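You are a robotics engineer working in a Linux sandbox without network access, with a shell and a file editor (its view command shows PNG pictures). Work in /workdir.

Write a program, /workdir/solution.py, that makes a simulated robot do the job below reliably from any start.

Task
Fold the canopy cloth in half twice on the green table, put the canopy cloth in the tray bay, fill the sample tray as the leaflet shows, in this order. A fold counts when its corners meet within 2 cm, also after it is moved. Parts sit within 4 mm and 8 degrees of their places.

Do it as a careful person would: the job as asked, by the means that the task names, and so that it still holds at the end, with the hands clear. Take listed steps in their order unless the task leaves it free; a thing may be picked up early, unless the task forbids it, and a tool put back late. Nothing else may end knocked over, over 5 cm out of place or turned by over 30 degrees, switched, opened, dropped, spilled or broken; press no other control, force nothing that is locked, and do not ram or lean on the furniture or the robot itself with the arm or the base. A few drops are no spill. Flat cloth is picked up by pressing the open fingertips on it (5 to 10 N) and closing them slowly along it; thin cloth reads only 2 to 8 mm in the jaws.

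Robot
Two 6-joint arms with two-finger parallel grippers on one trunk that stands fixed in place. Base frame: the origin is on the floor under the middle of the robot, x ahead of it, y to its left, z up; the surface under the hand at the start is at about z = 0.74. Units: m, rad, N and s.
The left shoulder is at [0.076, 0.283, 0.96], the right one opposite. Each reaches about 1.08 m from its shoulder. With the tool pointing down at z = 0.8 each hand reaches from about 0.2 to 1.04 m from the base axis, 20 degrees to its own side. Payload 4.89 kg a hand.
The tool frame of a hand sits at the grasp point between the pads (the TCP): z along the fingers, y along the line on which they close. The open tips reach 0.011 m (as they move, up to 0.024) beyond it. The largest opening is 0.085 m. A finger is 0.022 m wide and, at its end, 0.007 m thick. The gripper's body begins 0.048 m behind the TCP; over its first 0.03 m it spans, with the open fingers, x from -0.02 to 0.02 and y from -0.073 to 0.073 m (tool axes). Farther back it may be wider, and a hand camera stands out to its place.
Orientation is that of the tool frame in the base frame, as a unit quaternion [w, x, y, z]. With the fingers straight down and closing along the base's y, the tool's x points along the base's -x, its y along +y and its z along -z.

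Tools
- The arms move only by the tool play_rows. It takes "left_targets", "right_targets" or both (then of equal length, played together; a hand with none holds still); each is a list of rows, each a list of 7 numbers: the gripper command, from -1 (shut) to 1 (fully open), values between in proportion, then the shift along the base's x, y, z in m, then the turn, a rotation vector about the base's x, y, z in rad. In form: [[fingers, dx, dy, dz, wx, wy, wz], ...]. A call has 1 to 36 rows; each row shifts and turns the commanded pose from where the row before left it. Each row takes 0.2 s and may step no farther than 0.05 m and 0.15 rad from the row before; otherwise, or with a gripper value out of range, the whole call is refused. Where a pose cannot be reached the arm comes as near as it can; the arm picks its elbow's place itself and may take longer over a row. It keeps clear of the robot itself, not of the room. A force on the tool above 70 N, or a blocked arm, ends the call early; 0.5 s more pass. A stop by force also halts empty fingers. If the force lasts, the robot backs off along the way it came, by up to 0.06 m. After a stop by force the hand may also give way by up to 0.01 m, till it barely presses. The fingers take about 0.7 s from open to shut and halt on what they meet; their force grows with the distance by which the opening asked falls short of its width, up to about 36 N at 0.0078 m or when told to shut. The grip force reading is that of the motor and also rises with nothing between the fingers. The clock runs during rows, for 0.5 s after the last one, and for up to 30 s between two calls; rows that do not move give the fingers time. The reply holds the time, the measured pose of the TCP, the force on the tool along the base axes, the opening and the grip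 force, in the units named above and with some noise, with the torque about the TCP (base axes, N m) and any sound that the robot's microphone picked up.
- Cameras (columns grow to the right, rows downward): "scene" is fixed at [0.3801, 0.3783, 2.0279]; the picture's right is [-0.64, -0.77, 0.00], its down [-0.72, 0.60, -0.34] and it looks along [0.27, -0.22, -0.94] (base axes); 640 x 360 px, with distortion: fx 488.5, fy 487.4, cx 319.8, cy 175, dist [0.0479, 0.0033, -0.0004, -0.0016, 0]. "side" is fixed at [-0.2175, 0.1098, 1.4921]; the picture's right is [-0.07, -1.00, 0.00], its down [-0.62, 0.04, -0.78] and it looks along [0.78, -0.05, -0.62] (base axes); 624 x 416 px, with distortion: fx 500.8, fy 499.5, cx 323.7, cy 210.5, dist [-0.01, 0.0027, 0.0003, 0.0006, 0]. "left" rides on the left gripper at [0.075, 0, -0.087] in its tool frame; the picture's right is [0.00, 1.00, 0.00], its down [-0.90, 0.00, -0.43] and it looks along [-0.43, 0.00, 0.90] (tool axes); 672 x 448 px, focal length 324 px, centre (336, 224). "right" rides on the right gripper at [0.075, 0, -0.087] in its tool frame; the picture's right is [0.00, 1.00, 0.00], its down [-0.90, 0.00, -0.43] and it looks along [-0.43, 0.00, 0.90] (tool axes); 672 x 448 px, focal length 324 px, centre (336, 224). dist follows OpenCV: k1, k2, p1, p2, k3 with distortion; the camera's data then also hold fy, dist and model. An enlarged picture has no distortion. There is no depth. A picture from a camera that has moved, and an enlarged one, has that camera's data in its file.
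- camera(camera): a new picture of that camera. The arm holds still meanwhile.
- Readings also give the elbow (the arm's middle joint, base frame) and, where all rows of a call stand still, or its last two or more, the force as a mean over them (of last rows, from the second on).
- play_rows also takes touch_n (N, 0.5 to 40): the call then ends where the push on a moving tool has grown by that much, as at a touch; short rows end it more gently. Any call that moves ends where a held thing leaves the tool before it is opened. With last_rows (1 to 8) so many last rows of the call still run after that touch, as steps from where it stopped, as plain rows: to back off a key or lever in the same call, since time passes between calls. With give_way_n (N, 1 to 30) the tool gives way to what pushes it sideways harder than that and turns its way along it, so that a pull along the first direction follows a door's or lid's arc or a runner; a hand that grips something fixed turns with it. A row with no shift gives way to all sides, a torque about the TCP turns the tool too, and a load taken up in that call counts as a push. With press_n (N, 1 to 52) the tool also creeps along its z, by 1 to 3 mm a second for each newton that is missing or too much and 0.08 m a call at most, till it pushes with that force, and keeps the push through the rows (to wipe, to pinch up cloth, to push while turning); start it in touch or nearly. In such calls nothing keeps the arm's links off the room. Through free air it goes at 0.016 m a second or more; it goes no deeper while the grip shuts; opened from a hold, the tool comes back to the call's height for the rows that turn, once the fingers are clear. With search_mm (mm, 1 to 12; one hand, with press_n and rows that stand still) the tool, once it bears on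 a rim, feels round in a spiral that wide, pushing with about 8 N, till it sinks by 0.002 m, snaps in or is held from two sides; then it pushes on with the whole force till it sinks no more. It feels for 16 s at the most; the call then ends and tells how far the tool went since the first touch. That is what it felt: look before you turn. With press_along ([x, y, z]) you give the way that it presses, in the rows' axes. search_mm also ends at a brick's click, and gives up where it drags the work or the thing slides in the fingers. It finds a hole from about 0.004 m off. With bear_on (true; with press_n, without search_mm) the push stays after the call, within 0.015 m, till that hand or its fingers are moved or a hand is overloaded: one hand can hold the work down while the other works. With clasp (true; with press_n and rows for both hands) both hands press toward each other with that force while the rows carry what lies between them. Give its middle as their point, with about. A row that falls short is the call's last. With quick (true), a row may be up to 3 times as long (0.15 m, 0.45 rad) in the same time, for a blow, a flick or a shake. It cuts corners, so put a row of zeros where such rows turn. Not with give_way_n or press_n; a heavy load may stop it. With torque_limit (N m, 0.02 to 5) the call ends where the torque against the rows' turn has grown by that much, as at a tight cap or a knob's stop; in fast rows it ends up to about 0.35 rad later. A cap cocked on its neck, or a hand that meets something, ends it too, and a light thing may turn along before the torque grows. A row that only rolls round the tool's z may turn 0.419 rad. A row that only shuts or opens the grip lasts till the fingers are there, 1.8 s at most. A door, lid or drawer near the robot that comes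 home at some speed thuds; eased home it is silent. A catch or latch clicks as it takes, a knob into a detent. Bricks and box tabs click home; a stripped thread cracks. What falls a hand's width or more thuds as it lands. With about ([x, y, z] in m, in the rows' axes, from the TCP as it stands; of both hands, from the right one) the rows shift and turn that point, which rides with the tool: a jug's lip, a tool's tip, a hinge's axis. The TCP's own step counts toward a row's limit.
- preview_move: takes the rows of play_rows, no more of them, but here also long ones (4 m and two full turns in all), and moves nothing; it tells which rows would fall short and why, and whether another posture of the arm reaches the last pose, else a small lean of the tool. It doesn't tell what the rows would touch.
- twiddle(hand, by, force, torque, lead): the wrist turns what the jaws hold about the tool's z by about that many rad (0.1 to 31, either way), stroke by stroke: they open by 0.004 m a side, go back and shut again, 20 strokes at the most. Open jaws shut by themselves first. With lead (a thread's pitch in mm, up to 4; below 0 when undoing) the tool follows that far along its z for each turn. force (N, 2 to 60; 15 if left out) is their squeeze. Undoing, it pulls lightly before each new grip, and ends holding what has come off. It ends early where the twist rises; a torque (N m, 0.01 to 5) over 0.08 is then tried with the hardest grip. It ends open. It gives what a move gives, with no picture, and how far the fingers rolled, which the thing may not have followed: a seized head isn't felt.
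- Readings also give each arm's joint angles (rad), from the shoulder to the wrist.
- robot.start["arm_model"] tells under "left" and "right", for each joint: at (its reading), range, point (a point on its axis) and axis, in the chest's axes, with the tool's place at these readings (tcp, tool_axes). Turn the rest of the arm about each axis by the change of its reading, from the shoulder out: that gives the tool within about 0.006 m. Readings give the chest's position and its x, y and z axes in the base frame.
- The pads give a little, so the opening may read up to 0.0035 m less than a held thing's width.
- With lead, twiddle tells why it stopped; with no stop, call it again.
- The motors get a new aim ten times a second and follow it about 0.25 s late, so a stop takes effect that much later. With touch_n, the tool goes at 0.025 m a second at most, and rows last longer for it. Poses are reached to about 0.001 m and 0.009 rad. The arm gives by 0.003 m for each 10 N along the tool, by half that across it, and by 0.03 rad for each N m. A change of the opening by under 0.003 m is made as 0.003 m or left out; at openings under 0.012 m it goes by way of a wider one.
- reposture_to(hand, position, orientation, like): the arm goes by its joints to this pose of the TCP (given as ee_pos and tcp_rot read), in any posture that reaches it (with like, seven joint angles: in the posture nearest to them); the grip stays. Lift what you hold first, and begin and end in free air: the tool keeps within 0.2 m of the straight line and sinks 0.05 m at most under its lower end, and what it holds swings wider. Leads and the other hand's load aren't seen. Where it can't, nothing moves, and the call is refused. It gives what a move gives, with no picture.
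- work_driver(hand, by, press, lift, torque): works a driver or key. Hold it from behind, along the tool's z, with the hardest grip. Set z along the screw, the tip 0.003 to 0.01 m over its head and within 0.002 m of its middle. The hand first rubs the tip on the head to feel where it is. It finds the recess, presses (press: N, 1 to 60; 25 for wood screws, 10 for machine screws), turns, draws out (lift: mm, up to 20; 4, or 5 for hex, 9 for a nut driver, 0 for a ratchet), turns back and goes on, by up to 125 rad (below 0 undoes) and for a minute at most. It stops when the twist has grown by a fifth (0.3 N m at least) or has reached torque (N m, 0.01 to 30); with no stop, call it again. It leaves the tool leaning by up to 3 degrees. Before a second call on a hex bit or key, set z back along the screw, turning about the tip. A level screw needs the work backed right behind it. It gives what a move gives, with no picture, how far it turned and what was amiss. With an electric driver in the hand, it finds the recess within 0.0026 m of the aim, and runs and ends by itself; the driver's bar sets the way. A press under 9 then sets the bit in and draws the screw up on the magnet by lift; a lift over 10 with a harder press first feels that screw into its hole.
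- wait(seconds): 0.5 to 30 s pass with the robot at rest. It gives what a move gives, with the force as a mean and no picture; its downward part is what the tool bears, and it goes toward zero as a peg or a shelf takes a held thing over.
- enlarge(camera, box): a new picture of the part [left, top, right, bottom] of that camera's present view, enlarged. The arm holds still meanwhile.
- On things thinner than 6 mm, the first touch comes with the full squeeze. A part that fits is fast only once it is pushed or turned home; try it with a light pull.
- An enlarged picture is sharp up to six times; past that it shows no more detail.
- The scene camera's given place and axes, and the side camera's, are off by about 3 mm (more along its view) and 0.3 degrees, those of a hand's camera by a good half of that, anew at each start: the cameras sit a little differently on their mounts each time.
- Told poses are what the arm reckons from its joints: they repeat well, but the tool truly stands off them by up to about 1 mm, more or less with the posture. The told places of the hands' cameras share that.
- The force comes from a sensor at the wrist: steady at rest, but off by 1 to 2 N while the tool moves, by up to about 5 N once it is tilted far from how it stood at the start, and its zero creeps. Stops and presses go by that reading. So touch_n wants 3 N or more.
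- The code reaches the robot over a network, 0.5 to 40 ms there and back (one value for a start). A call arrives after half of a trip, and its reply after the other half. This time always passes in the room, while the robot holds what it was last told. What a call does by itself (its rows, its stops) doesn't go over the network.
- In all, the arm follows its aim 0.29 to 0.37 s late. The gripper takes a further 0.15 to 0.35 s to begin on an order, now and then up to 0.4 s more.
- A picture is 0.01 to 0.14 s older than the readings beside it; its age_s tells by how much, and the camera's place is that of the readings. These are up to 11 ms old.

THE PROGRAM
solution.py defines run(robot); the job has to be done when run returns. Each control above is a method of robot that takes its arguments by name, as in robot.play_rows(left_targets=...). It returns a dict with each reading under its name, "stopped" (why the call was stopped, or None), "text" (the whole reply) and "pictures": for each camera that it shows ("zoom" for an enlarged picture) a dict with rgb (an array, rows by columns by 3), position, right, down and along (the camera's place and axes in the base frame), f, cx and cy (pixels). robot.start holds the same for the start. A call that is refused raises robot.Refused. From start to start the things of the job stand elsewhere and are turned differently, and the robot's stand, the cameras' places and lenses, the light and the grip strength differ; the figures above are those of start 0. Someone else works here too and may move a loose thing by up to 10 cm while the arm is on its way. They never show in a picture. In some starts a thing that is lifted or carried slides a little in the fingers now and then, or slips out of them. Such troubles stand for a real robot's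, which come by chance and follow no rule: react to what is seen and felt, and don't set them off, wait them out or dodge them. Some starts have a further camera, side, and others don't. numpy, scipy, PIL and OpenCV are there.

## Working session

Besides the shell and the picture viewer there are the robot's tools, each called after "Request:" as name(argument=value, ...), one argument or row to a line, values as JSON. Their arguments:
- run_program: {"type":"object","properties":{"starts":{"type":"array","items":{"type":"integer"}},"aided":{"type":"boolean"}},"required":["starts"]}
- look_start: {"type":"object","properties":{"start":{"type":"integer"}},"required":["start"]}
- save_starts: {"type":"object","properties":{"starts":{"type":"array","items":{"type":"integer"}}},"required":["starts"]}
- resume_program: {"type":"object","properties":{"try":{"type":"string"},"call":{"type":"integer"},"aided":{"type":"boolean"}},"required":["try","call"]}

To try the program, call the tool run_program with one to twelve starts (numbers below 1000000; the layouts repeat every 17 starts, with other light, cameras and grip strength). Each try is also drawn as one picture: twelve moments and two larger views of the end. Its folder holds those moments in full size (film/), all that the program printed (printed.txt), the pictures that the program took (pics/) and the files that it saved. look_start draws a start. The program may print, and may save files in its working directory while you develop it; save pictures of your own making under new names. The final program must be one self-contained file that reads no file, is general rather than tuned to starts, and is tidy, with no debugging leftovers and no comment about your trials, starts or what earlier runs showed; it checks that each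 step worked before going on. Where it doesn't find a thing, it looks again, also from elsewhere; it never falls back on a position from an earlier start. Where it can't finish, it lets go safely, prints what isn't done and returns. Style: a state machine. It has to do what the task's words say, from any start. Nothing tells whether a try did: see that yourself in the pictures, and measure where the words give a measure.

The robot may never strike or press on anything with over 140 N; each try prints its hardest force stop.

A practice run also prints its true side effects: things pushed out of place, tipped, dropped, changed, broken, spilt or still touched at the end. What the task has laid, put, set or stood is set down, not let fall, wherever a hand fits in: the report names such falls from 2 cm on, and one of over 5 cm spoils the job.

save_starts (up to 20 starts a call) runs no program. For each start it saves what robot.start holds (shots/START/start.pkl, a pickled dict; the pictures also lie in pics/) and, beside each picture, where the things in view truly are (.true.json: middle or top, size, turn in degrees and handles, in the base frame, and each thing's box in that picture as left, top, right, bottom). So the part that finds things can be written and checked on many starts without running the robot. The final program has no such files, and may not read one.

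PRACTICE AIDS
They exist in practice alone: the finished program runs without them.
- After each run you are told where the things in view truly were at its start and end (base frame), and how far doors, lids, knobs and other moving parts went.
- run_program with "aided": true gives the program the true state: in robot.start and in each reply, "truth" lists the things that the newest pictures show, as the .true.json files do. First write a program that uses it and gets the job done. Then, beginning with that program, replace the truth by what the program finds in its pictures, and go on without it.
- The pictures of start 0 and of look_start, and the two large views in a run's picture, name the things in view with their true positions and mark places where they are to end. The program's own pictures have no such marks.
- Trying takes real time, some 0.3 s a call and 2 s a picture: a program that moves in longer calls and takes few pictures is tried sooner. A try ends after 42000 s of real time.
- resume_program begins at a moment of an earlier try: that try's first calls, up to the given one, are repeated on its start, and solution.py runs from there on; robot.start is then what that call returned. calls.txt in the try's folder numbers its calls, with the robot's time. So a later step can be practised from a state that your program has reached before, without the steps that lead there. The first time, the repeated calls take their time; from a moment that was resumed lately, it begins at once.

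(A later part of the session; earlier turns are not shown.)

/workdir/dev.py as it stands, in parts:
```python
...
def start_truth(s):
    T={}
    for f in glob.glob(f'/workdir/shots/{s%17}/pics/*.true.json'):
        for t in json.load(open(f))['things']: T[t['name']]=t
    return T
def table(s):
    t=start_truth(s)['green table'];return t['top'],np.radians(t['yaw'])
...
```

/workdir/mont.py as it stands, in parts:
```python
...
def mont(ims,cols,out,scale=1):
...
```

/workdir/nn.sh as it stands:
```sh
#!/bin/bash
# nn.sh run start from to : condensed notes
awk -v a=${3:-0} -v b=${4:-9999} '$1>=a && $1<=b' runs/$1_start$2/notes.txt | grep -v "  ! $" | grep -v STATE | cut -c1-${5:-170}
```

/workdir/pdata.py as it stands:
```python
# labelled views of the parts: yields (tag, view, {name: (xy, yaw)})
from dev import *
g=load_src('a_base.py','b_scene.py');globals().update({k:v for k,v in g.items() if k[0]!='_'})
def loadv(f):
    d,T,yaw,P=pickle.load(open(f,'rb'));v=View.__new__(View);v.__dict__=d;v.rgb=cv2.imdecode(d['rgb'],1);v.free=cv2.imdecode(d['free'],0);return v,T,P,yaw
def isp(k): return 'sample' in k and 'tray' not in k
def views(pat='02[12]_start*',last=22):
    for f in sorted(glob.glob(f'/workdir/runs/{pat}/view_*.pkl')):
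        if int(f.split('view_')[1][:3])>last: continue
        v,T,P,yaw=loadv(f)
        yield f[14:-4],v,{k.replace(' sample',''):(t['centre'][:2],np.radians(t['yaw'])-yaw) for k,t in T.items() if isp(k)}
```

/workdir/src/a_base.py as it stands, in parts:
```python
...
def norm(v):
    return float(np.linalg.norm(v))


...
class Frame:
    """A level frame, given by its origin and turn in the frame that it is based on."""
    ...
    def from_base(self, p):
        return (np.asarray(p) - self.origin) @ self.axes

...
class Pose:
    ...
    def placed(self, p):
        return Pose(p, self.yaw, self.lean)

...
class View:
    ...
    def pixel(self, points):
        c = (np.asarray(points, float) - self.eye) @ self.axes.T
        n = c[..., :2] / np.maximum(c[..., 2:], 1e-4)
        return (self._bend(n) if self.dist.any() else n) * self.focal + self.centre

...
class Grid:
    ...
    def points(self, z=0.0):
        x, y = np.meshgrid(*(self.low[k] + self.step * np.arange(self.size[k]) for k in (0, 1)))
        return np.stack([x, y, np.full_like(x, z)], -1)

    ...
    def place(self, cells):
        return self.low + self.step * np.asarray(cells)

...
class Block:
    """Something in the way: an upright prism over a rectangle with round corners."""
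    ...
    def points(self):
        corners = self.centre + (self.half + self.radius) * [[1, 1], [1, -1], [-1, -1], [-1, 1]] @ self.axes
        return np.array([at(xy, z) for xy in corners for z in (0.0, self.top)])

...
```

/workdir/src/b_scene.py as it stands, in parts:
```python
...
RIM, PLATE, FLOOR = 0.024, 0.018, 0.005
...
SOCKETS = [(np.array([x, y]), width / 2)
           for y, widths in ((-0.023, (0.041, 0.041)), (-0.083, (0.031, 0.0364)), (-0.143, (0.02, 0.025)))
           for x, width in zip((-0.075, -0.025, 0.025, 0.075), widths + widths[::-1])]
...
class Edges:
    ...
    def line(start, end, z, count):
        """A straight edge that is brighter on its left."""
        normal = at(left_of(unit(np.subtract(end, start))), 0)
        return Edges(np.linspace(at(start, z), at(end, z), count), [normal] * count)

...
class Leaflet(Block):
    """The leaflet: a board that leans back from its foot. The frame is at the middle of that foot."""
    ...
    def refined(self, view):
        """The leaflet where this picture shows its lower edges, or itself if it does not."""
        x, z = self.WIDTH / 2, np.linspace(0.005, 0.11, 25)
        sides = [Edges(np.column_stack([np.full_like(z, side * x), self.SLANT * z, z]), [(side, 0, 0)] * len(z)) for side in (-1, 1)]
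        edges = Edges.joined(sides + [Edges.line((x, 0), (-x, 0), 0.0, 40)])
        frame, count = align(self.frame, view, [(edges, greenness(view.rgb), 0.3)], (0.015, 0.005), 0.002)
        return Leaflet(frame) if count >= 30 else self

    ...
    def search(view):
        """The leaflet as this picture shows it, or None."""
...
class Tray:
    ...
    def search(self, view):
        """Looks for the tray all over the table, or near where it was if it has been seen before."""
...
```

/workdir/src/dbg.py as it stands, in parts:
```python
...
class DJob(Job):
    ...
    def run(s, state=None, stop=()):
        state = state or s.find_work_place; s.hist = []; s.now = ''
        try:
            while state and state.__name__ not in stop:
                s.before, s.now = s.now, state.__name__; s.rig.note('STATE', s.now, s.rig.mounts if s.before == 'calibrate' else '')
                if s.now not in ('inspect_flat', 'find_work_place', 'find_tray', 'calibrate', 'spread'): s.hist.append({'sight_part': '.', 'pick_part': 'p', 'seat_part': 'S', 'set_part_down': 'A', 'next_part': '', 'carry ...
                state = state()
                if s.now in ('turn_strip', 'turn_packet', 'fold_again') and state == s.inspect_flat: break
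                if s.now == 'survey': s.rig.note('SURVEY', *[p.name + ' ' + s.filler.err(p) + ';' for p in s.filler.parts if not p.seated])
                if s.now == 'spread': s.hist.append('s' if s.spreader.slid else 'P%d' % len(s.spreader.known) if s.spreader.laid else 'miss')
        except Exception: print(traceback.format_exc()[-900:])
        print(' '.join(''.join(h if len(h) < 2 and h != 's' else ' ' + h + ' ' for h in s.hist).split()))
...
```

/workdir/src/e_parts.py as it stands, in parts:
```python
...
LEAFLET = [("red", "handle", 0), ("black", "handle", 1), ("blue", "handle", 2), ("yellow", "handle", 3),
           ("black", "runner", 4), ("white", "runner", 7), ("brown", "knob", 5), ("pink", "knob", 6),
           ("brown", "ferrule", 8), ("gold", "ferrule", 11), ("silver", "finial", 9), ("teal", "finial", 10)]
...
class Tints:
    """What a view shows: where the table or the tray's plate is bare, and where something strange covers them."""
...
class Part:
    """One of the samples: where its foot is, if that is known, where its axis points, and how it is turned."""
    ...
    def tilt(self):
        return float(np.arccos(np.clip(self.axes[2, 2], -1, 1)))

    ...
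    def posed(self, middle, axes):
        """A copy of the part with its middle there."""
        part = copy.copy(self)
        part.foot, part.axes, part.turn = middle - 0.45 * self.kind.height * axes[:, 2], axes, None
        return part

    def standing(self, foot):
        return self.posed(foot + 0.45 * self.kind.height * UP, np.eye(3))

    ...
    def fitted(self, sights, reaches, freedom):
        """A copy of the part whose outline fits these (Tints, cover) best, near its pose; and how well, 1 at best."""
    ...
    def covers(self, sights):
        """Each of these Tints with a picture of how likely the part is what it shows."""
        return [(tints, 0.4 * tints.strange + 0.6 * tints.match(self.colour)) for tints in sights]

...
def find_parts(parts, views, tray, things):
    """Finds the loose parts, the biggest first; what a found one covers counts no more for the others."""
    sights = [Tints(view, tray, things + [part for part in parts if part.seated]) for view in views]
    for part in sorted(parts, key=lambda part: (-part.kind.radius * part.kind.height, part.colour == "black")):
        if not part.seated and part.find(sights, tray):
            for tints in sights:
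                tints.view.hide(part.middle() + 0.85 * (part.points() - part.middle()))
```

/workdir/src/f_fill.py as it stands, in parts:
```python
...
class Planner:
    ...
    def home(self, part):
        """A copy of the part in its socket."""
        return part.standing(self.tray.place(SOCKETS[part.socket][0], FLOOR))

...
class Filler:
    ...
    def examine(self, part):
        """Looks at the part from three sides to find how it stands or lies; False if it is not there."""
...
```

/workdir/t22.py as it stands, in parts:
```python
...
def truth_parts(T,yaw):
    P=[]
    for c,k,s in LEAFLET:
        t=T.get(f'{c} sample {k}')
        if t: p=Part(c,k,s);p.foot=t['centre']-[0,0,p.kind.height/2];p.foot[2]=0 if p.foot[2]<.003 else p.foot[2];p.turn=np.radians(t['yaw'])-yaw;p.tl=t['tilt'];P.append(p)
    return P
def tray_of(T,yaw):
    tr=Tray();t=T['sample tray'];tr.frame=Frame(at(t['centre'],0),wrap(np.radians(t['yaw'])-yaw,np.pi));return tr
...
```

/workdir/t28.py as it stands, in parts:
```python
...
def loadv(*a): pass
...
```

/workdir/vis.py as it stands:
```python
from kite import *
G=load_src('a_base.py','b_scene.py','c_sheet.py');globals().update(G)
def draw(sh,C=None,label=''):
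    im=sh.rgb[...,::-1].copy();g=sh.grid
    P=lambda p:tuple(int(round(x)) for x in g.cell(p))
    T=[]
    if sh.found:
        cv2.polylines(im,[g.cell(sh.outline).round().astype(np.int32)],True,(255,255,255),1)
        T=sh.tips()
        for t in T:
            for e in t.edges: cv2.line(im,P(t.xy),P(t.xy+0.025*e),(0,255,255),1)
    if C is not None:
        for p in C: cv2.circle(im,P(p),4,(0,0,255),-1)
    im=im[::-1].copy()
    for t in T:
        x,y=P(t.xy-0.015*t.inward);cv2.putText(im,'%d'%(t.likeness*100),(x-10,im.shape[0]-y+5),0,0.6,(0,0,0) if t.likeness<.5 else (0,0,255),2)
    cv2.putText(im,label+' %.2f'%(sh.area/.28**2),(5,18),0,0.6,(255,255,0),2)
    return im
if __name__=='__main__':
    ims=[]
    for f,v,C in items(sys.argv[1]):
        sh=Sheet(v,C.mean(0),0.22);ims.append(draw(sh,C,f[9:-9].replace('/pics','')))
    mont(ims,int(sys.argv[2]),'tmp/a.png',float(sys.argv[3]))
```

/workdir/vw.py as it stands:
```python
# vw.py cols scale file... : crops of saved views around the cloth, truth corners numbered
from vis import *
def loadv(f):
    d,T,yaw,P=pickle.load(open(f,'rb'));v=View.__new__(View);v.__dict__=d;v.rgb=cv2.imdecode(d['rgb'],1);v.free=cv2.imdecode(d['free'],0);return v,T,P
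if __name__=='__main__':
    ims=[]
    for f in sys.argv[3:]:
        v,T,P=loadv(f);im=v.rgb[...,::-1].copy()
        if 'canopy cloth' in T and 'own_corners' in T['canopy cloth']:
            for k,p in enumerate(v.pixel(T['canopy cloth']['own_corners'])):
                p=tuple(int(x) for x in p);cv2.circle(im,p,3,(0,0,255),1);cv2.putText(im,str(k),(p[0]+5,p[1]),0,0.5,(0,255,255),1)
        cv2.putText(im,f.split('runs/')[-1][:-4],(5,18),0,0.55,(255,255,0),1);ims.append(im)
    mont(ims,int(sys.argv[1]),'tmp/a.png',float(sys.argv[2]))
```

```bash
cd /workdir; ls runs/030_start56/view_17[5-9]* runs/030_start56/view_18[0-5]* runs/030_start55/view_14*; python3 vw.py 3 0.7 runs/030_start56/view_177_right.pkl runs/030_start55/view_140_right.pkl runs/030_start64/view_245_right.pkl runs/030_start56/view_184_right.pkl runs/030_start55/view_149_right.pkl runs/030_start64/view_254_right.pkl
```

```text
runs/030_start55/view_140_right.pkl
runs/030_start55/view_142_right.pkl
runs/030_start55/view_143_right.pkl
runs/030_start55/view_145_right.pkl
runs/030_start55/view_146_right.pkl
runs/030_start55/view_148_right.pkl
runs/030_start55/view_149_right.pkl
runs/030_start56/view_176_right.pkl
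runs/030_start56/view_178_right.pkl
runs/030_start56/view_180_right.pkl
runs/030_start56/view_182_right.pkl
runs/030_start56/view_184_right.pklTraceback (most recent call last):
  File "/workdir/vw.py", line 8, in <module>
    v,T,P=loadv(f);im=v.rgb[...,::-1].copy()
          ~~~~~^^^
  File "/workdir/vw.py", line 4, in loadv
    d,T,yaw,P=pickle.load(open(f,'rb'));v=View.__new__(View);v.__dict__=d;v.rgb=cv2.imdecode(d['rgb'],1);v.free=cv2.imdecode(d['free'],0);return v,T,P
                          ~~~~^^^^^^^^
FileNotFoundError: [Errno 2] No such file or directory: 'runs/030_start56/view_177_right.pkl'
```

View /workdir/tmp/a.png

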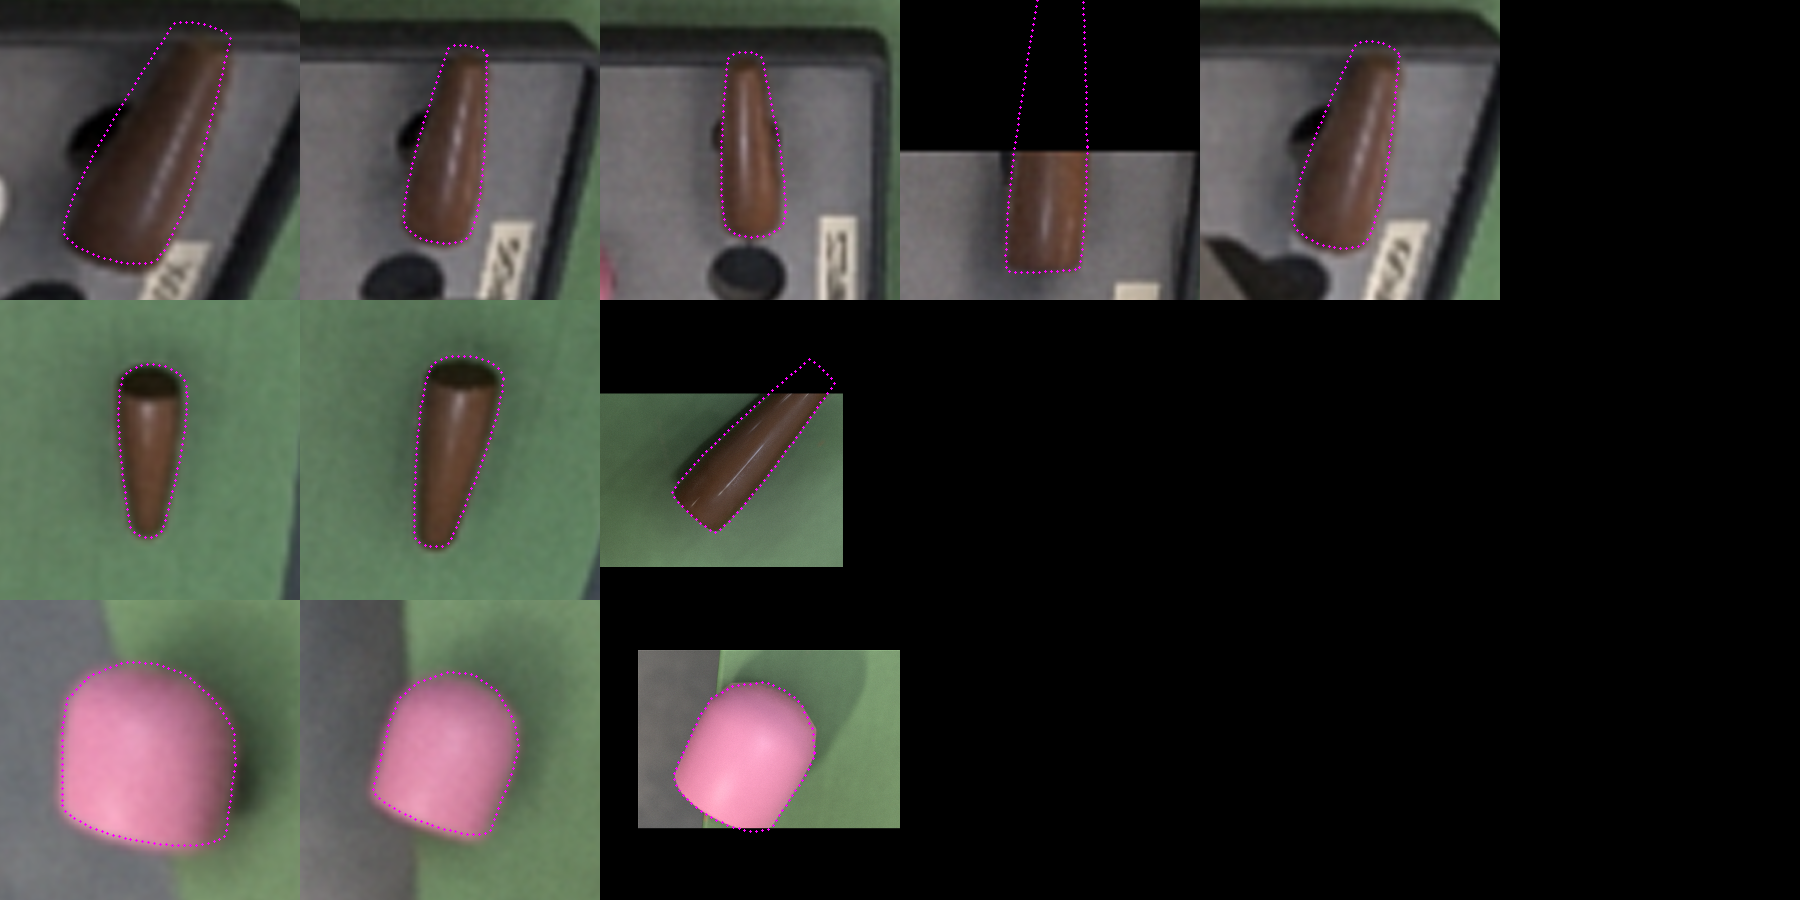

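```bash
cd /workdir; ./nn.sh 030 56 170 186; ls runs/030_start56/view_1[78]*; python3 vw.py 3 0.7 runs/030_start56/view_176_right.pkl runs/030_start55/view_140_right.pkl runs/030_start64/view_245_right.pkl runs/030_start56/view_184_right.pkl runs/030_start55/view_149_right.pkl runs/030_start64/view_254_right.pkl
```

```text
171 252 EXAMINE black runner False 0.24 [-1.4 -4.  15.6] tilt9/0 [ 151. -203.   20.] [-0.034 -0.158  0.987]
172 254 r [ 155. -151.  179.] F[ 1. -1.  0.] w85.3 []
173 258 r [456. 141. 344.] F[ 0.  0. -0.] w85.3 []
175 261 r [456. -81. 344.] F[1. 0. 1.] w85.3 []
177 263 r [ 456. -290.  344.] F[1. 0. 0.] w85.3 []
179 266 r [ 240. -251.  342.] F[ 1. -1.  1.] w85.3 []
181 268 r [239. -60. 341.] F[ 1. -0.  1.] w85.3 []
183 270 r [ 124. -186.  307.] F[ 2. -1.  1.] w85.3 []
184 270 TRAY True [ 225.7 -117.9    0. ] -0.16 true [ 226.2 -120.3   12. ]
184 270 SURVEY black runner none; white runner [-0.8  0.   0.5]; brown knob [-2.2  0.8 -0. ]; pink knob [ 0.1  1.4 -0. ]; brown ferrule [0.5 3.6 0.5]; gold ferrule [0.7 0
185 273 r [ 124. -186.  307.] F[ 2. -0.  1.] w85.3 []
186 277 r [456. 140. 344.] F[ 1. -0.  0.] w85.3 []
runs/030_start56/view_170_right.pkl
runs/030_start56/view_171_right.pkl
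runs/030_start56/view_174_right.pkl
runs/030_start56/view_176_right.pkl
runs/030_start56/view_178_right.pkl
runs/030_start56/view_180_right.pkl
runs/030_start56/view_182_right.pkl
runs/030_start56/view_184_right.pkl
runs/030_start56/view_187_right.pkl
runs/030_start56/view_189_right.pkl
```

View /workdir/tmp/a.png

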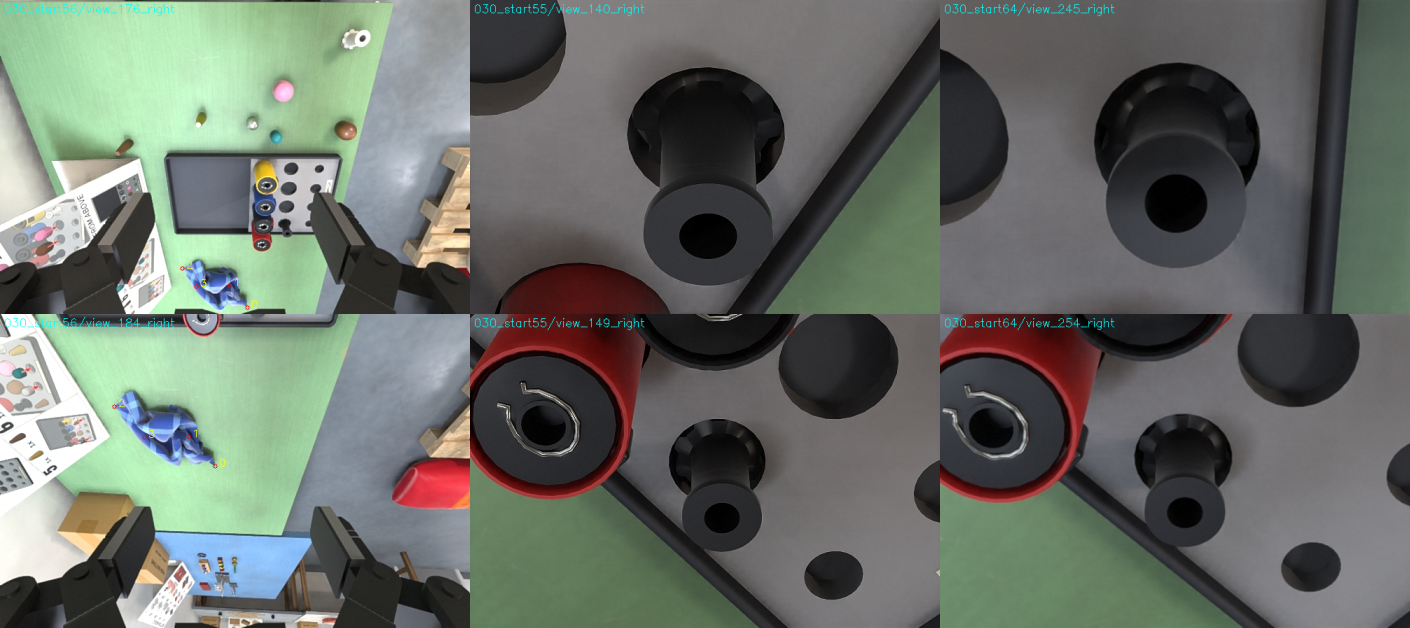

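```bash
cd /workdir; grep -E "EXAMINE|PLAN|PICK" runs/030_start103/notes.txt | cut -c1-190 | head -16; echo; grep -E "EXAMINE|PLAN|PICK|SURVEY" runs/030_start109/notes.txt | cut -c1-170 | sed -n 8,18p; echo; grep -E "EXAMINE|PLAN|PICK|SURVEY" runs/030_start102/notes.txt | cut -c1-170 | sed -n 5,24p
```

```text
28 39 PLAN blue handle 0.3s [2.743 0.    0.067 0.012 0.04  0.05 ] [3.14 0.  ] seat tilt0
31 45 PLAN blue handle 0.2s [2.723 0.    0.067 0.012 0.04  0.05 ] [-1.834  0.   ] seat tilt0
35 51 PICK blue handle True w40.4
67 105 EXAMINE blue handle True 0.74 [-0.2  1.6  0.6] tilt89/89 [ 308. -145.   37.] [-0.951 -0.31   0.017]
67 105 PLAN blue handle 0.3s [-2.827 -0.     0.03   0.008  0.04   0.053] [ 5.327 -0.017] [0.42  0.059 0.02 ] tilt90
71 113 PICK blue handle True w39.6
91 149 EXAMINE blue handle True 0.68 [ 0.1 -0.6  0.4] turn53 tilt90/90 [421.  59.  21.] [ 0.575 -0.818 -0.008]
91 149 PLAN blue handle 0.3s [ 2.184 -0.     0.03   0.008  0.04   0.053] [ 2.534 -0.008] [0.411 0.05  0.02 ] tilt90
95 157 PICK blue handle True w39.6
114 185 EXAMINE blue handle True 0.65 [-0.3 -0.6  0.3] turn13 tilt89/90 [416.  56.  20.] [ 0.821 -0.571  0.006]
114 185 PLAN blue handle 0.2s [ 2.534 -0.     0.03   0.008  0.04   0.053] [2.534 0.006] [0.411 0.05  0.02 ] tilt90
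118 192 PICK blue handle True w39.6
137 220 EXAMINE blue handle True 0.63 [-1.  -0.3  0.8] turn15 tilt89/90 [411.  50.  21.] [ 0.818 -0.575  0.   ]
137 220 PLAN blue handle 0.2s [ 2.529 -0.     0.03   0.008  0.04   0.053] [2.534 0.   ] [0.411 0.05  0.02 ] tilt90
141 228 PICK blue handle True w39.6
160 256 EXAMINE blue handle True 0.64 [-0.5 -0.4  1.2] turn10 tilt89/90 [412.  51.  20.] [ 0.82  -0.573  0.001]

68 104 PICK blue handle True w39.6
79 116 PLAN white runner 0.3s [4.916 0.    0.04  0.012 0.022 0.032] [4.71 0.  ] seat tilt0
82 120 PLAN white runner 0.7s [4.523 0.    0.04  0.012 0.022 0.032] [4.671 0.   ] seat tilt0
85 123 PLAN white runner 0.9s [4.523 0.    0.04  0.012 0.022 0.032] [4.677 0.   ] seat tilt0
89 129 PICK white runner True w22.9
109 156 SURVEY white runner [-421.8  303.6  748.5] tilt0/95; brown knob [-0.6 -0.8 -0. ]; gold ferrule [-1.3  0.3  0.5]; silver finial [-2.2  1.2 -0. ]; red handle [ 0.5 
118 175 EXAMINE white runner True 0.40 [-411.8  311.3  764.9] tilt20/95 [-67. 121.  18.] [0.197 0.289 0.937]
118 175 PLAN white runner 0.4s NONE
131 194 SURVEY white runner [-421.2  303.3  748.5] tilt0/95; brown knob [-0.7 -1.  -0. ]; gold ferrule [-0.9  0.2  0.5]; silver finial [-1.4  0.8 -0. ]; red handle [ 0.9 
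140 213 EXAMINE white runner True 0.40 [-412.   312.8  766.7] tilt19/95 [-68. 123.  20.] [0.226 0.254 0.941]
140 213 PLAN white runner 0.5s NONE

38 52 PICK black handle True w39.5
58 78 SURVEY black handle [16.9 -7.6 20. ] tilt0/90; black runner [-2.3 -0.1  0.5]; pink knob [-0.9  0.7 -0. ]; gold ferrule [-0.5  1.3  0.5]; silver finial [ 0.9 -1.6 -0
70 102 EXAMINE black handle True 0.60 [ 1.3 -0.1  0.9] turn74 tilt89/90 [ 390. -204.   19.] [ 0.924 -0.383  0.016]
70 102 PLAN black handle 0.4s [1.178 0.2   0.039 0.01  0.078 0.085] [7.216 0.2  ] [0.472 0.031 0.02 ] tilt90
74 112 PICK black handle True w77.9
93 141 EXAMINE black handle True 0.59 [0.4 1.  1.1] turn87 tilt90/90 [472.  32.  20.] [ 0.802 -0.597 -0.002]
93 141 PLAN black handle 0.2s [2.502 0.8   0.03  0.008 0.04  0.053] [ 1.804 -0.773] [0.5  0.01 0.  ] tilt0
97 148 PICK black handle True w39.9
113 173 EXAMINE black handle True 0.53 [ 0.7  1.2 -0. ] turn0 [500.  10.   0.] [0. 0. 1.]
113 173 PLAN black handle 0.1s [4.477 0.    0.067 0.012 0.04  0.05 ] [-1.317  0.   ] seat tilt0
117 181 PICK black handle True w40.3
128 194 PLAN black runner 0.3s [5.186 0.    0.04  0.012 0.022 0.032] [4.706 0.   ] seat tilt0
131 198 PLAN black runner 0.7s [5.189 0.    0.04  0.012 0.022 0.032] [4.643 0.   ] seat tilt0
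135 204 PICK black runner True w22.4
155 233 SURVEY black runner none; pink knob [-0.4  0.6 -0. ]; gold ferrule [-0.1  1.6  0.5]; silver finial [ 0.7 -2.1 -0. ]; red handle [-1.6  1.  -0. ]; blue handle [-0.
168 252 SURVEY black runner none; pink knob [-0.3  0.4 -0. ]; gold ferrule [-0.   0.8  0.5]; silver finial [-534.7  298.8   -0. ]; red handle [-1.7  0.9 -0. ]; blue handl
181 271 SURVEY black runner none; pink knob [-0.6  0.4 -0. ]; gold ferrule [-0.1  1.7  0.5]; silver finial [-532.   295.4   -0. ]; red handle [-2.   1.3 -0. ]; blue handl
194 290 SURVEY black runner none; pink knob [-0.5  0.7 -0. ]; gold ferrule [-0.4  1.   0.5]; silver finial [-533.1  297.    -0. ]; red handle [-2.3  1.4 -0. ]; blue handl
207 309 SURVEY black runner none; pink knob [-0.5  0.7 -0. ]; gold ferrule [-0.8  0.9  0.5]; silver finial [-535.  299.   -0.]; red handle [-1.8  1.1 -0. ]; blue handle [
220 328 SURVEY black runner none; pink knob [-0.6  0.5 -0. ]; gold ferrule [0.1 1.  0.5]; silver finial [-534.5  298.7   -0. ]; red handle [-1.2  1.  -0. ]; blue handle [
```

```bash
cd /workdir; cat t25.py; ls runs/030_start102/view_1[4-6]*; python3 vw.py 3 0.8 $(ls runs/030_start102/view_1[4-6]* | sed -n 1,6p)
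```

```text
# find_parts on saved survey views
from t22 import *
def surveys(pat):
    for d in sorted(glob.glob('runs/'+pat)):
        n0=None;seated=set()
        for l in open(d+'/notes.txt'):
            m=re.match(r'(\d+) \d+ (STATE survey|SURVEY|INSERT (\w+ \w+) True)',l)
            if not m: continue
            if m[3]: seated.add(m[3])
            elif m[2][1]=='T': n0=int(m[1])
            else:
                F=[f for f in sorted(glob.glob(d+'/view_*_right.pkl')) if n0<int(f[-13:-10])<=int(m[1])]
                V=[loadv(f) for f in F]
                for v in V: v[0].__class__=View
                T=V[-1][1];n=int(d.split('start')[1]);F=Frame(*table(n));v0=loadv(sorted(glob.glob(d+'/view_*_left.pkl'))[1])[0];v0.__class__=View;T['L']=Leaflet.search(v0)
                C=F.from_base(start_truth(n)['canopy cloth']['corners'])[:,:2];T['cb']=Block((C.min(0)+C.max(0))/2,np.ptp(C,axis=0)+.02,.04)
                yield d[5:]+':'+m[1],[v[0] for v in V],T,V[-1][3],set(seated)
if __name__=='__main__':
  last=None
  for tag,V,T,yaw,seated in surveys(sys.argv[1]):
    if (tag.split(':')[0],seated,len(V))==last: continue
    last=(tag.split(':')[0],seated,len(V))
    TP={p.name:p for p in truth_parts(T,yaw)};tr=tray_of(T,yaw);P=[Part(*s) for s in LEAFLET]
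    for p in P:
        if p.name in seated: p.seated=True;p.foot=tr.place(SOCKETS[p.socket][0],FLOOR)
    t0=time.time();find_parts(P,V,tr,[T['L'],T['cb']])
    print(tag,len(V),'%.0fs'%(time.time()-t0),' '.join(p.name[:2]+p.name.split()[1][:2]+':'+('none' if p.foot is None else '%.0f'%(norm((p.foot-TP[p.name].foot)[:2])*1000))+('L' if TP[p.name].tl>10 else '') for p in P if not p.seated))
runs/030_start102/view_145_right.pkl
runs/030_start102/view_147_right.pkl
runs/030_start102/view_149_right.pkl
runs/030_start102/view_151_right.pkl
runs/030_start102/view_153_right.pkl
runs/030_start102/view_155_right.pkl
runs/030_start102/view_158_right.pkl
runs/030_start102/view_160_right.pkl
runs/030_start102/view_162_right.pkl
runs/030_start102/view_164_right.pkl
runs/030_start102/view_166_right.pkl
runs/030_start102/view_168_right.pkl
```

View /workdir/tmp/a.png

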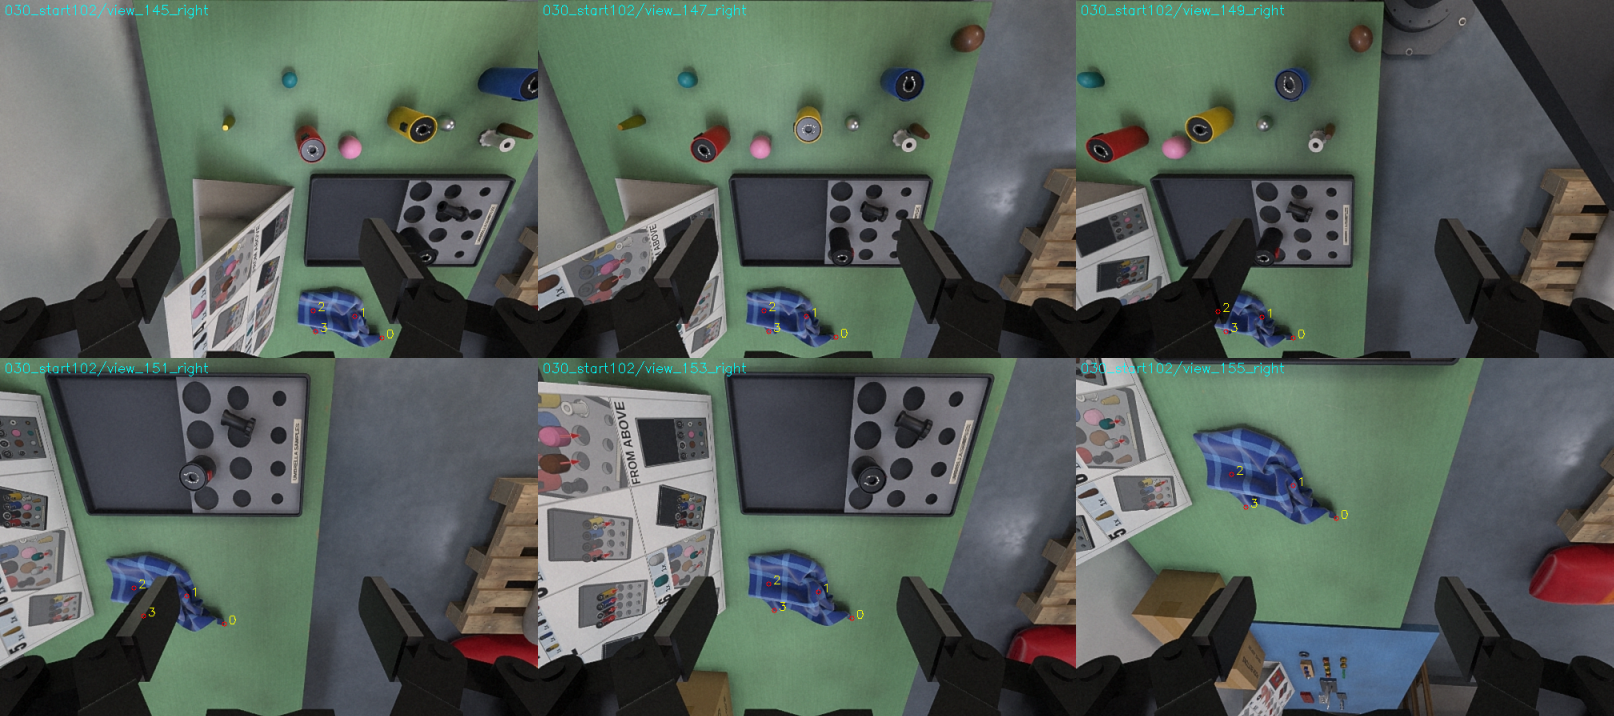

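```bash
cd /workdir; cat t22.py | head -40; cat vis.py | head -30; grep -n "def load_src" -A8 *.py | head -20
```

```text
# close upright fits on the saved sight views
from pdata import *
import re,time
g=load_src('a_base.py','b_scene.py','e_parts.py');globals().update({k:v for k,v in g.items() if k[0]!='_'})
def truth_parts(T,yaw):
    P=[]
    for c,k,s in LEAFLET:
        t=T.get(f'{c} sample {k}')
        if t: p=Part(c,k,s);p.foot=t['centre']-[0,0,p.kind.height/2];p.foot[2]=0 if p.foot[2]<.003 else p.foot[2];p.turn=np.radians(t['yaw'])-yaw;p.tl=t['tilt'];P.append(p)
    return P
def tray_of(T,yaw):
    tr=Tray();t=T['sample tray'];tr.frame=Frame(at(t['centre'],0),wrap(np.radians(t['yaw'])-yaw,np.pi));return tr
def leaflet_of(T,yaw):
    if 'leaflet' not in T: return Leaflet(Frame([.12,.12,0],0))
    t=T['leaflet'];L=Frame(at(t['centre'],0),np.radians(t['yaw'])-yaw);return Leaflet(Frame(L.to_base([0,-.0965,0]),L.yaw))
def sights(pat):
    for d in sorted(glob.glob('runs/'+pat)):
        for l in open(d+'/notes.txt'):
            m=re.match(r'(\d+) \d+ SIGHT (\w+ \w+)',l)
            if m:
                v,T,H,yaw=loadv(f'{d}/view_{int(m[1]):03d}_right.pkl');v.__class__=View
                if v.focal[0]>400: yield d[5:]+':'+m[1],m[2],v,T,yaw
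if __name__=='__main__':
  rng=np.random.default_rng(1);R={};ims=[]
  for tag,name,v,T,yaw in sights(sys.argv[1]):
    P=truth_parts(T,yaw);p=[q for q in P if q.name==name][0];tr=tray_of(T,yaw)
    c=p.covers([Tints(v,tr,[q for q in P if q is not p]+[leaflet_of(T,yaw)])]);E=[];t0=time.time()
    for k in range(4):
        q,s=p.standing(p.foot+at(rng.uniform(-.005,.005,2),0)).fitted(c,(.012,.005,.002),Part.SLIDING);E.append((q.foot-p.foot)[:2]*1000)
    E=np.array(E);w=unit((p.foot-v.eye)[:2]);e=np.median(E,0);x=''
    if 'handle' in name: a,sh=q.clip_turn(v);x='t%d sh%.2f'%(np.degrees(wrap(a-p.turn)),sh)
    if 'runner' in name: x='t%d'%np.degrees(wrap(q.notch_turn(v)-p.turn,np.pi/4))
    R.setdefault(name,[]).append('%s%.1f,%.1f~%.1f s%.2f %s'%('LYING ' if p.tl>10 else '',e@w,e@left_of(w),np.abs(E-e).max(),s,x)+(' '+tag if np.abs(E-e).max()>.7 or norm(e)>2.6 else ''))
  for k in R: print(k,' | '.join(R[k]))
from kite import *
G=load_src('a_base.py','b_scene.py','c_sheet.py');globals().update(G)
def draw(sh,C=None,label=''):
    im=sh.rgb[...,::-1].copy();g=sh.grid
    P=lambda p:tuple(int(round(x)) for x in g.cell(p))
    T=[]
    if sh.found:
        cv2.polylines(im,[g.cell(sh.outline).round().astype(np.int32)],True,(255,255,255),1)
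        T=sh.tips()
        for t in T:
            for e in t.edges: cv2.line(im,P(t.xy),P(t.xy+0.025*e),(0,255,255),1)
    if C is not None:
        for p in C: cv2.circle(im,P(p),4,(0,0,255),-1)
    im=im[::-1].copy()
    for t in T:
        x,y=P(t.xy-0.015*t.inward);cv2.putText(im,'%d'%(t.likeness*100),(x-10,im.shape[0]-y+5),0,0.6,(0,0,0) if t.likeness<.5 else (0,0,255),2)
    cv2.putText(im,label+' %.2f'%(sh.area/.28**2),(5,18),0,0.6,(255,255,0),2)
    return im
if __name__=='__main__':
    ims=[]
    for f,v,C in items(sys.argv[1]):
        sh=Sheet(v,C.mean(0),0.22);ims.append(draw(sh,C,f[9:-9].replace('/pics','')))
    mont(ims,int(sys.argv[2]),'tmp/a.png',float(sys.argv[3]))
dev.py:4:def load_src(*names):
dev.py-5-    g={}
dev.py-6-    for n in names: exec(compile(open('/workdir/src/'+n).read(),n,'exec'),g)
dev.py-7-    return g
dev.py-8-def pic(png):
dev.py-9-    d=json.load(open(png[:-4]+'.json'));d['rgb']=cv2.imread(png)[:,:,::-1].copy();return d
dev.py-10-def start_truth(s):
dev.py-11-    T={}
dev.py-12-    for f in glob.glob(f'/workdir/shots/{s%17}/pics/*.true.json'):
```

```bash
cd /workdir; cat > t30.py <<'E'
# replay of run >=030 notes: python3 t30.py PATTERN sight|exam|survey|leaf [name filter]
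from t22 import *
def LV(d,n,h='right'):
    v,T,H,yaw=loadv(f'{d}/view_{n:03d}_{h}.pkl');v.__class__=View;return v,T,yaw
def nums(d,a,b): return [n for n in sorted(int(f[:-10].split('view_')[1]) for f in glob.glob(d+'/view_*_right.pkl')) if a<n<=b]
def events(pat):
    for d in sorted(glob.glob('runs/'+pat)):
        v0=loadv(sorted(glob.glob(d+'/view_*_left.pkl'))[1])[0];v0.__class__=View;L=Leaflet.search(v0);n=int(d.split('start')[1])
        C=Frame(*table(n)).from_base(start_truth(n)['canopy cloth']['corners'])[:,:2];cb=Block((C.min(0)+C.max(0))/2,np.ptp(C,axis=0)+.02,.04)
        seated=set();cur=None;n0=0;state=None
        for l in open(d+'/notes.txt'):
            w=l.split();k=int(w[0])
            if w[2]=='STATE':
                n0=k;state=w[3]
                if state=='count_part': seated.add(cur)
            elif w[2] in('SIGHT','EXAMINE','PLAN'): cur=w[3]+' '+w[4]
            if w[2] in('SIGHT','EXAMINE','SURVEY'): yield dict(d=d,what=w[2],state=state,name=cur,n=nums(d,n0,k),seated=set(seated),L=L,cb=cb,line=l,tag=d[5:].replace('start','')+':%d'%k)
def scene(e):
    v,T,yaw=LV(e['d'],e['n'][-1]);P=truth_parts(T,yaw);tr=tray_of(T,yaw)
    for p in P:
        p.centre=T[p.name.replace(' ',' sample ')]['centre'];p.seated=p.name in e['seated']
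        if p.seated: tr.open.discard(p.socket)
    return P,tr
if __name__=='__main__':
  R={}
  for e in events(sys.argv[1]):
    mode=sys.argv[2]
    if len(sys.argv)>3 and not re.search(sys.argv[3],e['name'] or ''): continue
    if mode=='sight' and e['what']=='SIGHT' and e['state']=='check_seat':
        P,tr=scene(e);p=[q for q in P if q.name==e['name']][0];v=LV(e['d'],e['n'][-1])[0]
        c=p.covers([Tints(v,tr,[q for q in P if q is not p]+[e['L'],e['cb']])]);home=p.standing(tr.place(SOCKETS[p.socket][0],FLOOR))
        q,s=home.fitted(c,(.01,.005,.002),Part.SLIDING);R.setdefault(p.name,[]).append('%.2f/%.1f'%(s,norm((q.foot-p.foot)[:2])*1000))
    if mode=='exam' and e['what']=='EXAMINE':
        P,tr=scene(e);p=[q for q in P if q.name==e['name']][0];V=[LV(e['d'],n)[0] for n in e['n'][1:6:2]]
        q=p.posed(p.centre+[.005,.005,0],np.eye(3));s=q.examine([Tints(v,tr,[o for o in P if o is not p]+[e['L'],e['cb']]) for v in V])
        print(e['tag'],p.name,'%.2f'%s,((q.placed([0,0,p.kind.height/2])-p.centre)*1000).round(),'tilt %d/%d'%(np.degrees(q.tilt()),p.tl),'z%d'%(p.centre[2]*1000),'| was',e['line'].split()[6],flush=True)
    if mode=='leaf' and e['what']=='SURVEY' and len(e['n'])==3:
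        v=LV(e['d'],e['n'][0])[0];L=e['L'];M=L.refined(v);print(e['tag'],(L.frame.origin*1000).round(),np.degrees(L.frame.yaw).round(1),(M.frame.origin*1000).round(),np.degrees(M.frame.yaw).round(1))
    if mode=='survey' and e['what']=='SURVEY':
        key=(e['d'],frozenset(e['seated']),len(e['n']))
        if key in R: continue
        R[key]=0;TP,tr=scene(e);TP={p.name:p for p in TP};P=[Part(*s) for s in LEAFLET]
        for p in P:
            if p.name in e['seated']: p.seated=True;p.foot=tr.place(SOCKETS[p.socket][0],FLOOR)
        t0=time.time();find_parts(P,[LV(e['d'],n)[0] for n in e['n']],tr,[e['L'],e['cb']])
        print(e['tag'],len(e['n']),'%.0fs'%(time.time()-t0),' '.join(p.name[:3]+p.name.split()[1][:3]+':'+('none' if p.foot is None else '%.0f'%(norm((p.foot-TP[p.name].centre)[:2])*1000))+('L' if TP[p.name].tl>10 else '')+'?'*p.doubtful for p in P if not p.seated and (p.foot is None or p.doubtful or TP[p.name].tl>10 or norm((p.foot-TP[p.name].centre)[:2])>.005)),flush=True)
  if sys.argv[2]=='sight':
    for k in R: print(k,*R[k])
E
python3 t30.py '030*' leaf & python3 t30.py '030*' sight > tmp/b.txt; wait; cat tmp/b.txt
```

```text
030_102:28 [ 98. 110.   0.] -5.2 [107. 109.   0.] -5.3
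030_103:28 [146. 103.   0.] -6.0 [156.  98.   0.] -6.0
030_104:28 [108.  99.   0.] 2.1 [108.  99.   0.] 2.1
030_109:28 [129. 101.   0.] -1.6 [140.  97.   0.] -1.5
030_112:28 [144. 105.   0.] -1.5 [146. 113.   0.] -3.4
030_114:28 [116. 101.   0.] 4.7 [116. 101.   0.] 4.7
030_54:28 [111. 114.   0.] -2.1 [125. 110.   0.] -2.0
030_55:28 [ 52. 119.   0.] -0.2 [ 52. 119.   0.] -0.2
030_56:28 [111. 113.   0.] 2.3 [119. 116.   0.] 2.4
030_62:28 [44. 86.  0.] 1.1 [44. 86.  0.] 1.1
030_64:28 [ 94. 130.   0.] 0.5 [ 94. 130.   0.] 0.5
030_74:28 [119.  96.   0.] -2.4 [119.  96.   0.] -2.4
black handle 0.48/0.6 0.35/1.3 0.36/0.7 0.45/3.3 0.36/2.0 0.37/1.6 0.34/2.4
blue handle 0.70/1.6 0.70/0.5 0.60/0.5 0.38/2.2 0.45/3.2 0.40/3.4 0.42/3.1 0.53/2.9
white runner 0.55/1.2 0.54/1.6 0.46/0.8 0.44/1.5 0.46/1.0 0.47/1.1 0.46/2.3
brown knob 0.50/0.8 0.52/1.8 0.44/0.9 0.49/1.7 0.43/1.2 0.44/1.9
gold ferrule 0.42/0.9 0.45/0.2 0.46/1.4 0.45/0.5 0.45/1.1 0.45/0.7 0.44/1.1
silver finial 0.30/0.6 0.33/1.4 0.33/0.4 0.30/1.1 0.24/1.8 0.31/1.1 0.28/2.7
red handle 0.69/1.5 0.67/1.3 0.67/2.6 0.63/0.9 0.69/0.9 0.64/1.5 0.63/0.8 0.64/3.2
black runner 0.44/1.7 0.50/0.9 0.26/6.1 0.38/1.2 0.27/2.1 0.39/1.6 0.31/1.5 0.38/0.8 0.35/1.9
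pink knob 0.77/2.1 0.71/1.3 0.58/1.6 0.60/2.1 0.59/1.3 0.76/0.1 0.85/2.6
teal finial 0.53/1.2 0.53/0.7 0.52/1.0 0.45/1.4 0.50/1.2 0.45/1.7
brown ferrule 0.45/0.2 0.45/0.5 0.50/1.3 0.56/1.5 0.46/1.2 0.43/0.6 0.42/0.6
yellow handle 0.66/1.6 0.60/2.0 0.50/2.3 0.52/1.6 0.53/3.0 0.50/2.1
```

```bash
cd /workdir; cat > t31.py <<'E'
from t30 import *
ims=[]
for d in ('runs/030_start102','runs/030_start54','runs/030_start104'):
    v0=loadv(sorted(glob.glob(d+'/view_*_left.pkl'))[1])[0];v0.__class__=View;L=Leaflet.search(v0)
    e=next(e for e in events(d[5:]) if e['what']=='SURVEY');v1=LV(d,e['n'][0])[0];M=L.refined(v1)
    for v in (v0,v1):
        im=v.rgb[...,::-1].copy()
        for X,c in ((L,(0,0,255)),(M,(255,0,0))):
            P=v.pixel(X.points()).astype(np.int32)
            for a,b in ((0,1),(1,2),(0,3),(3,4),(4,5),(1,4)): cv2.line(im,tuple(P[a]),tuple(P[b]),c,1)
        ims.append(im)
mont(ims,2,'tmp/a.png',1.0)
E
python3 t31.py
```

```text
(no output)
```

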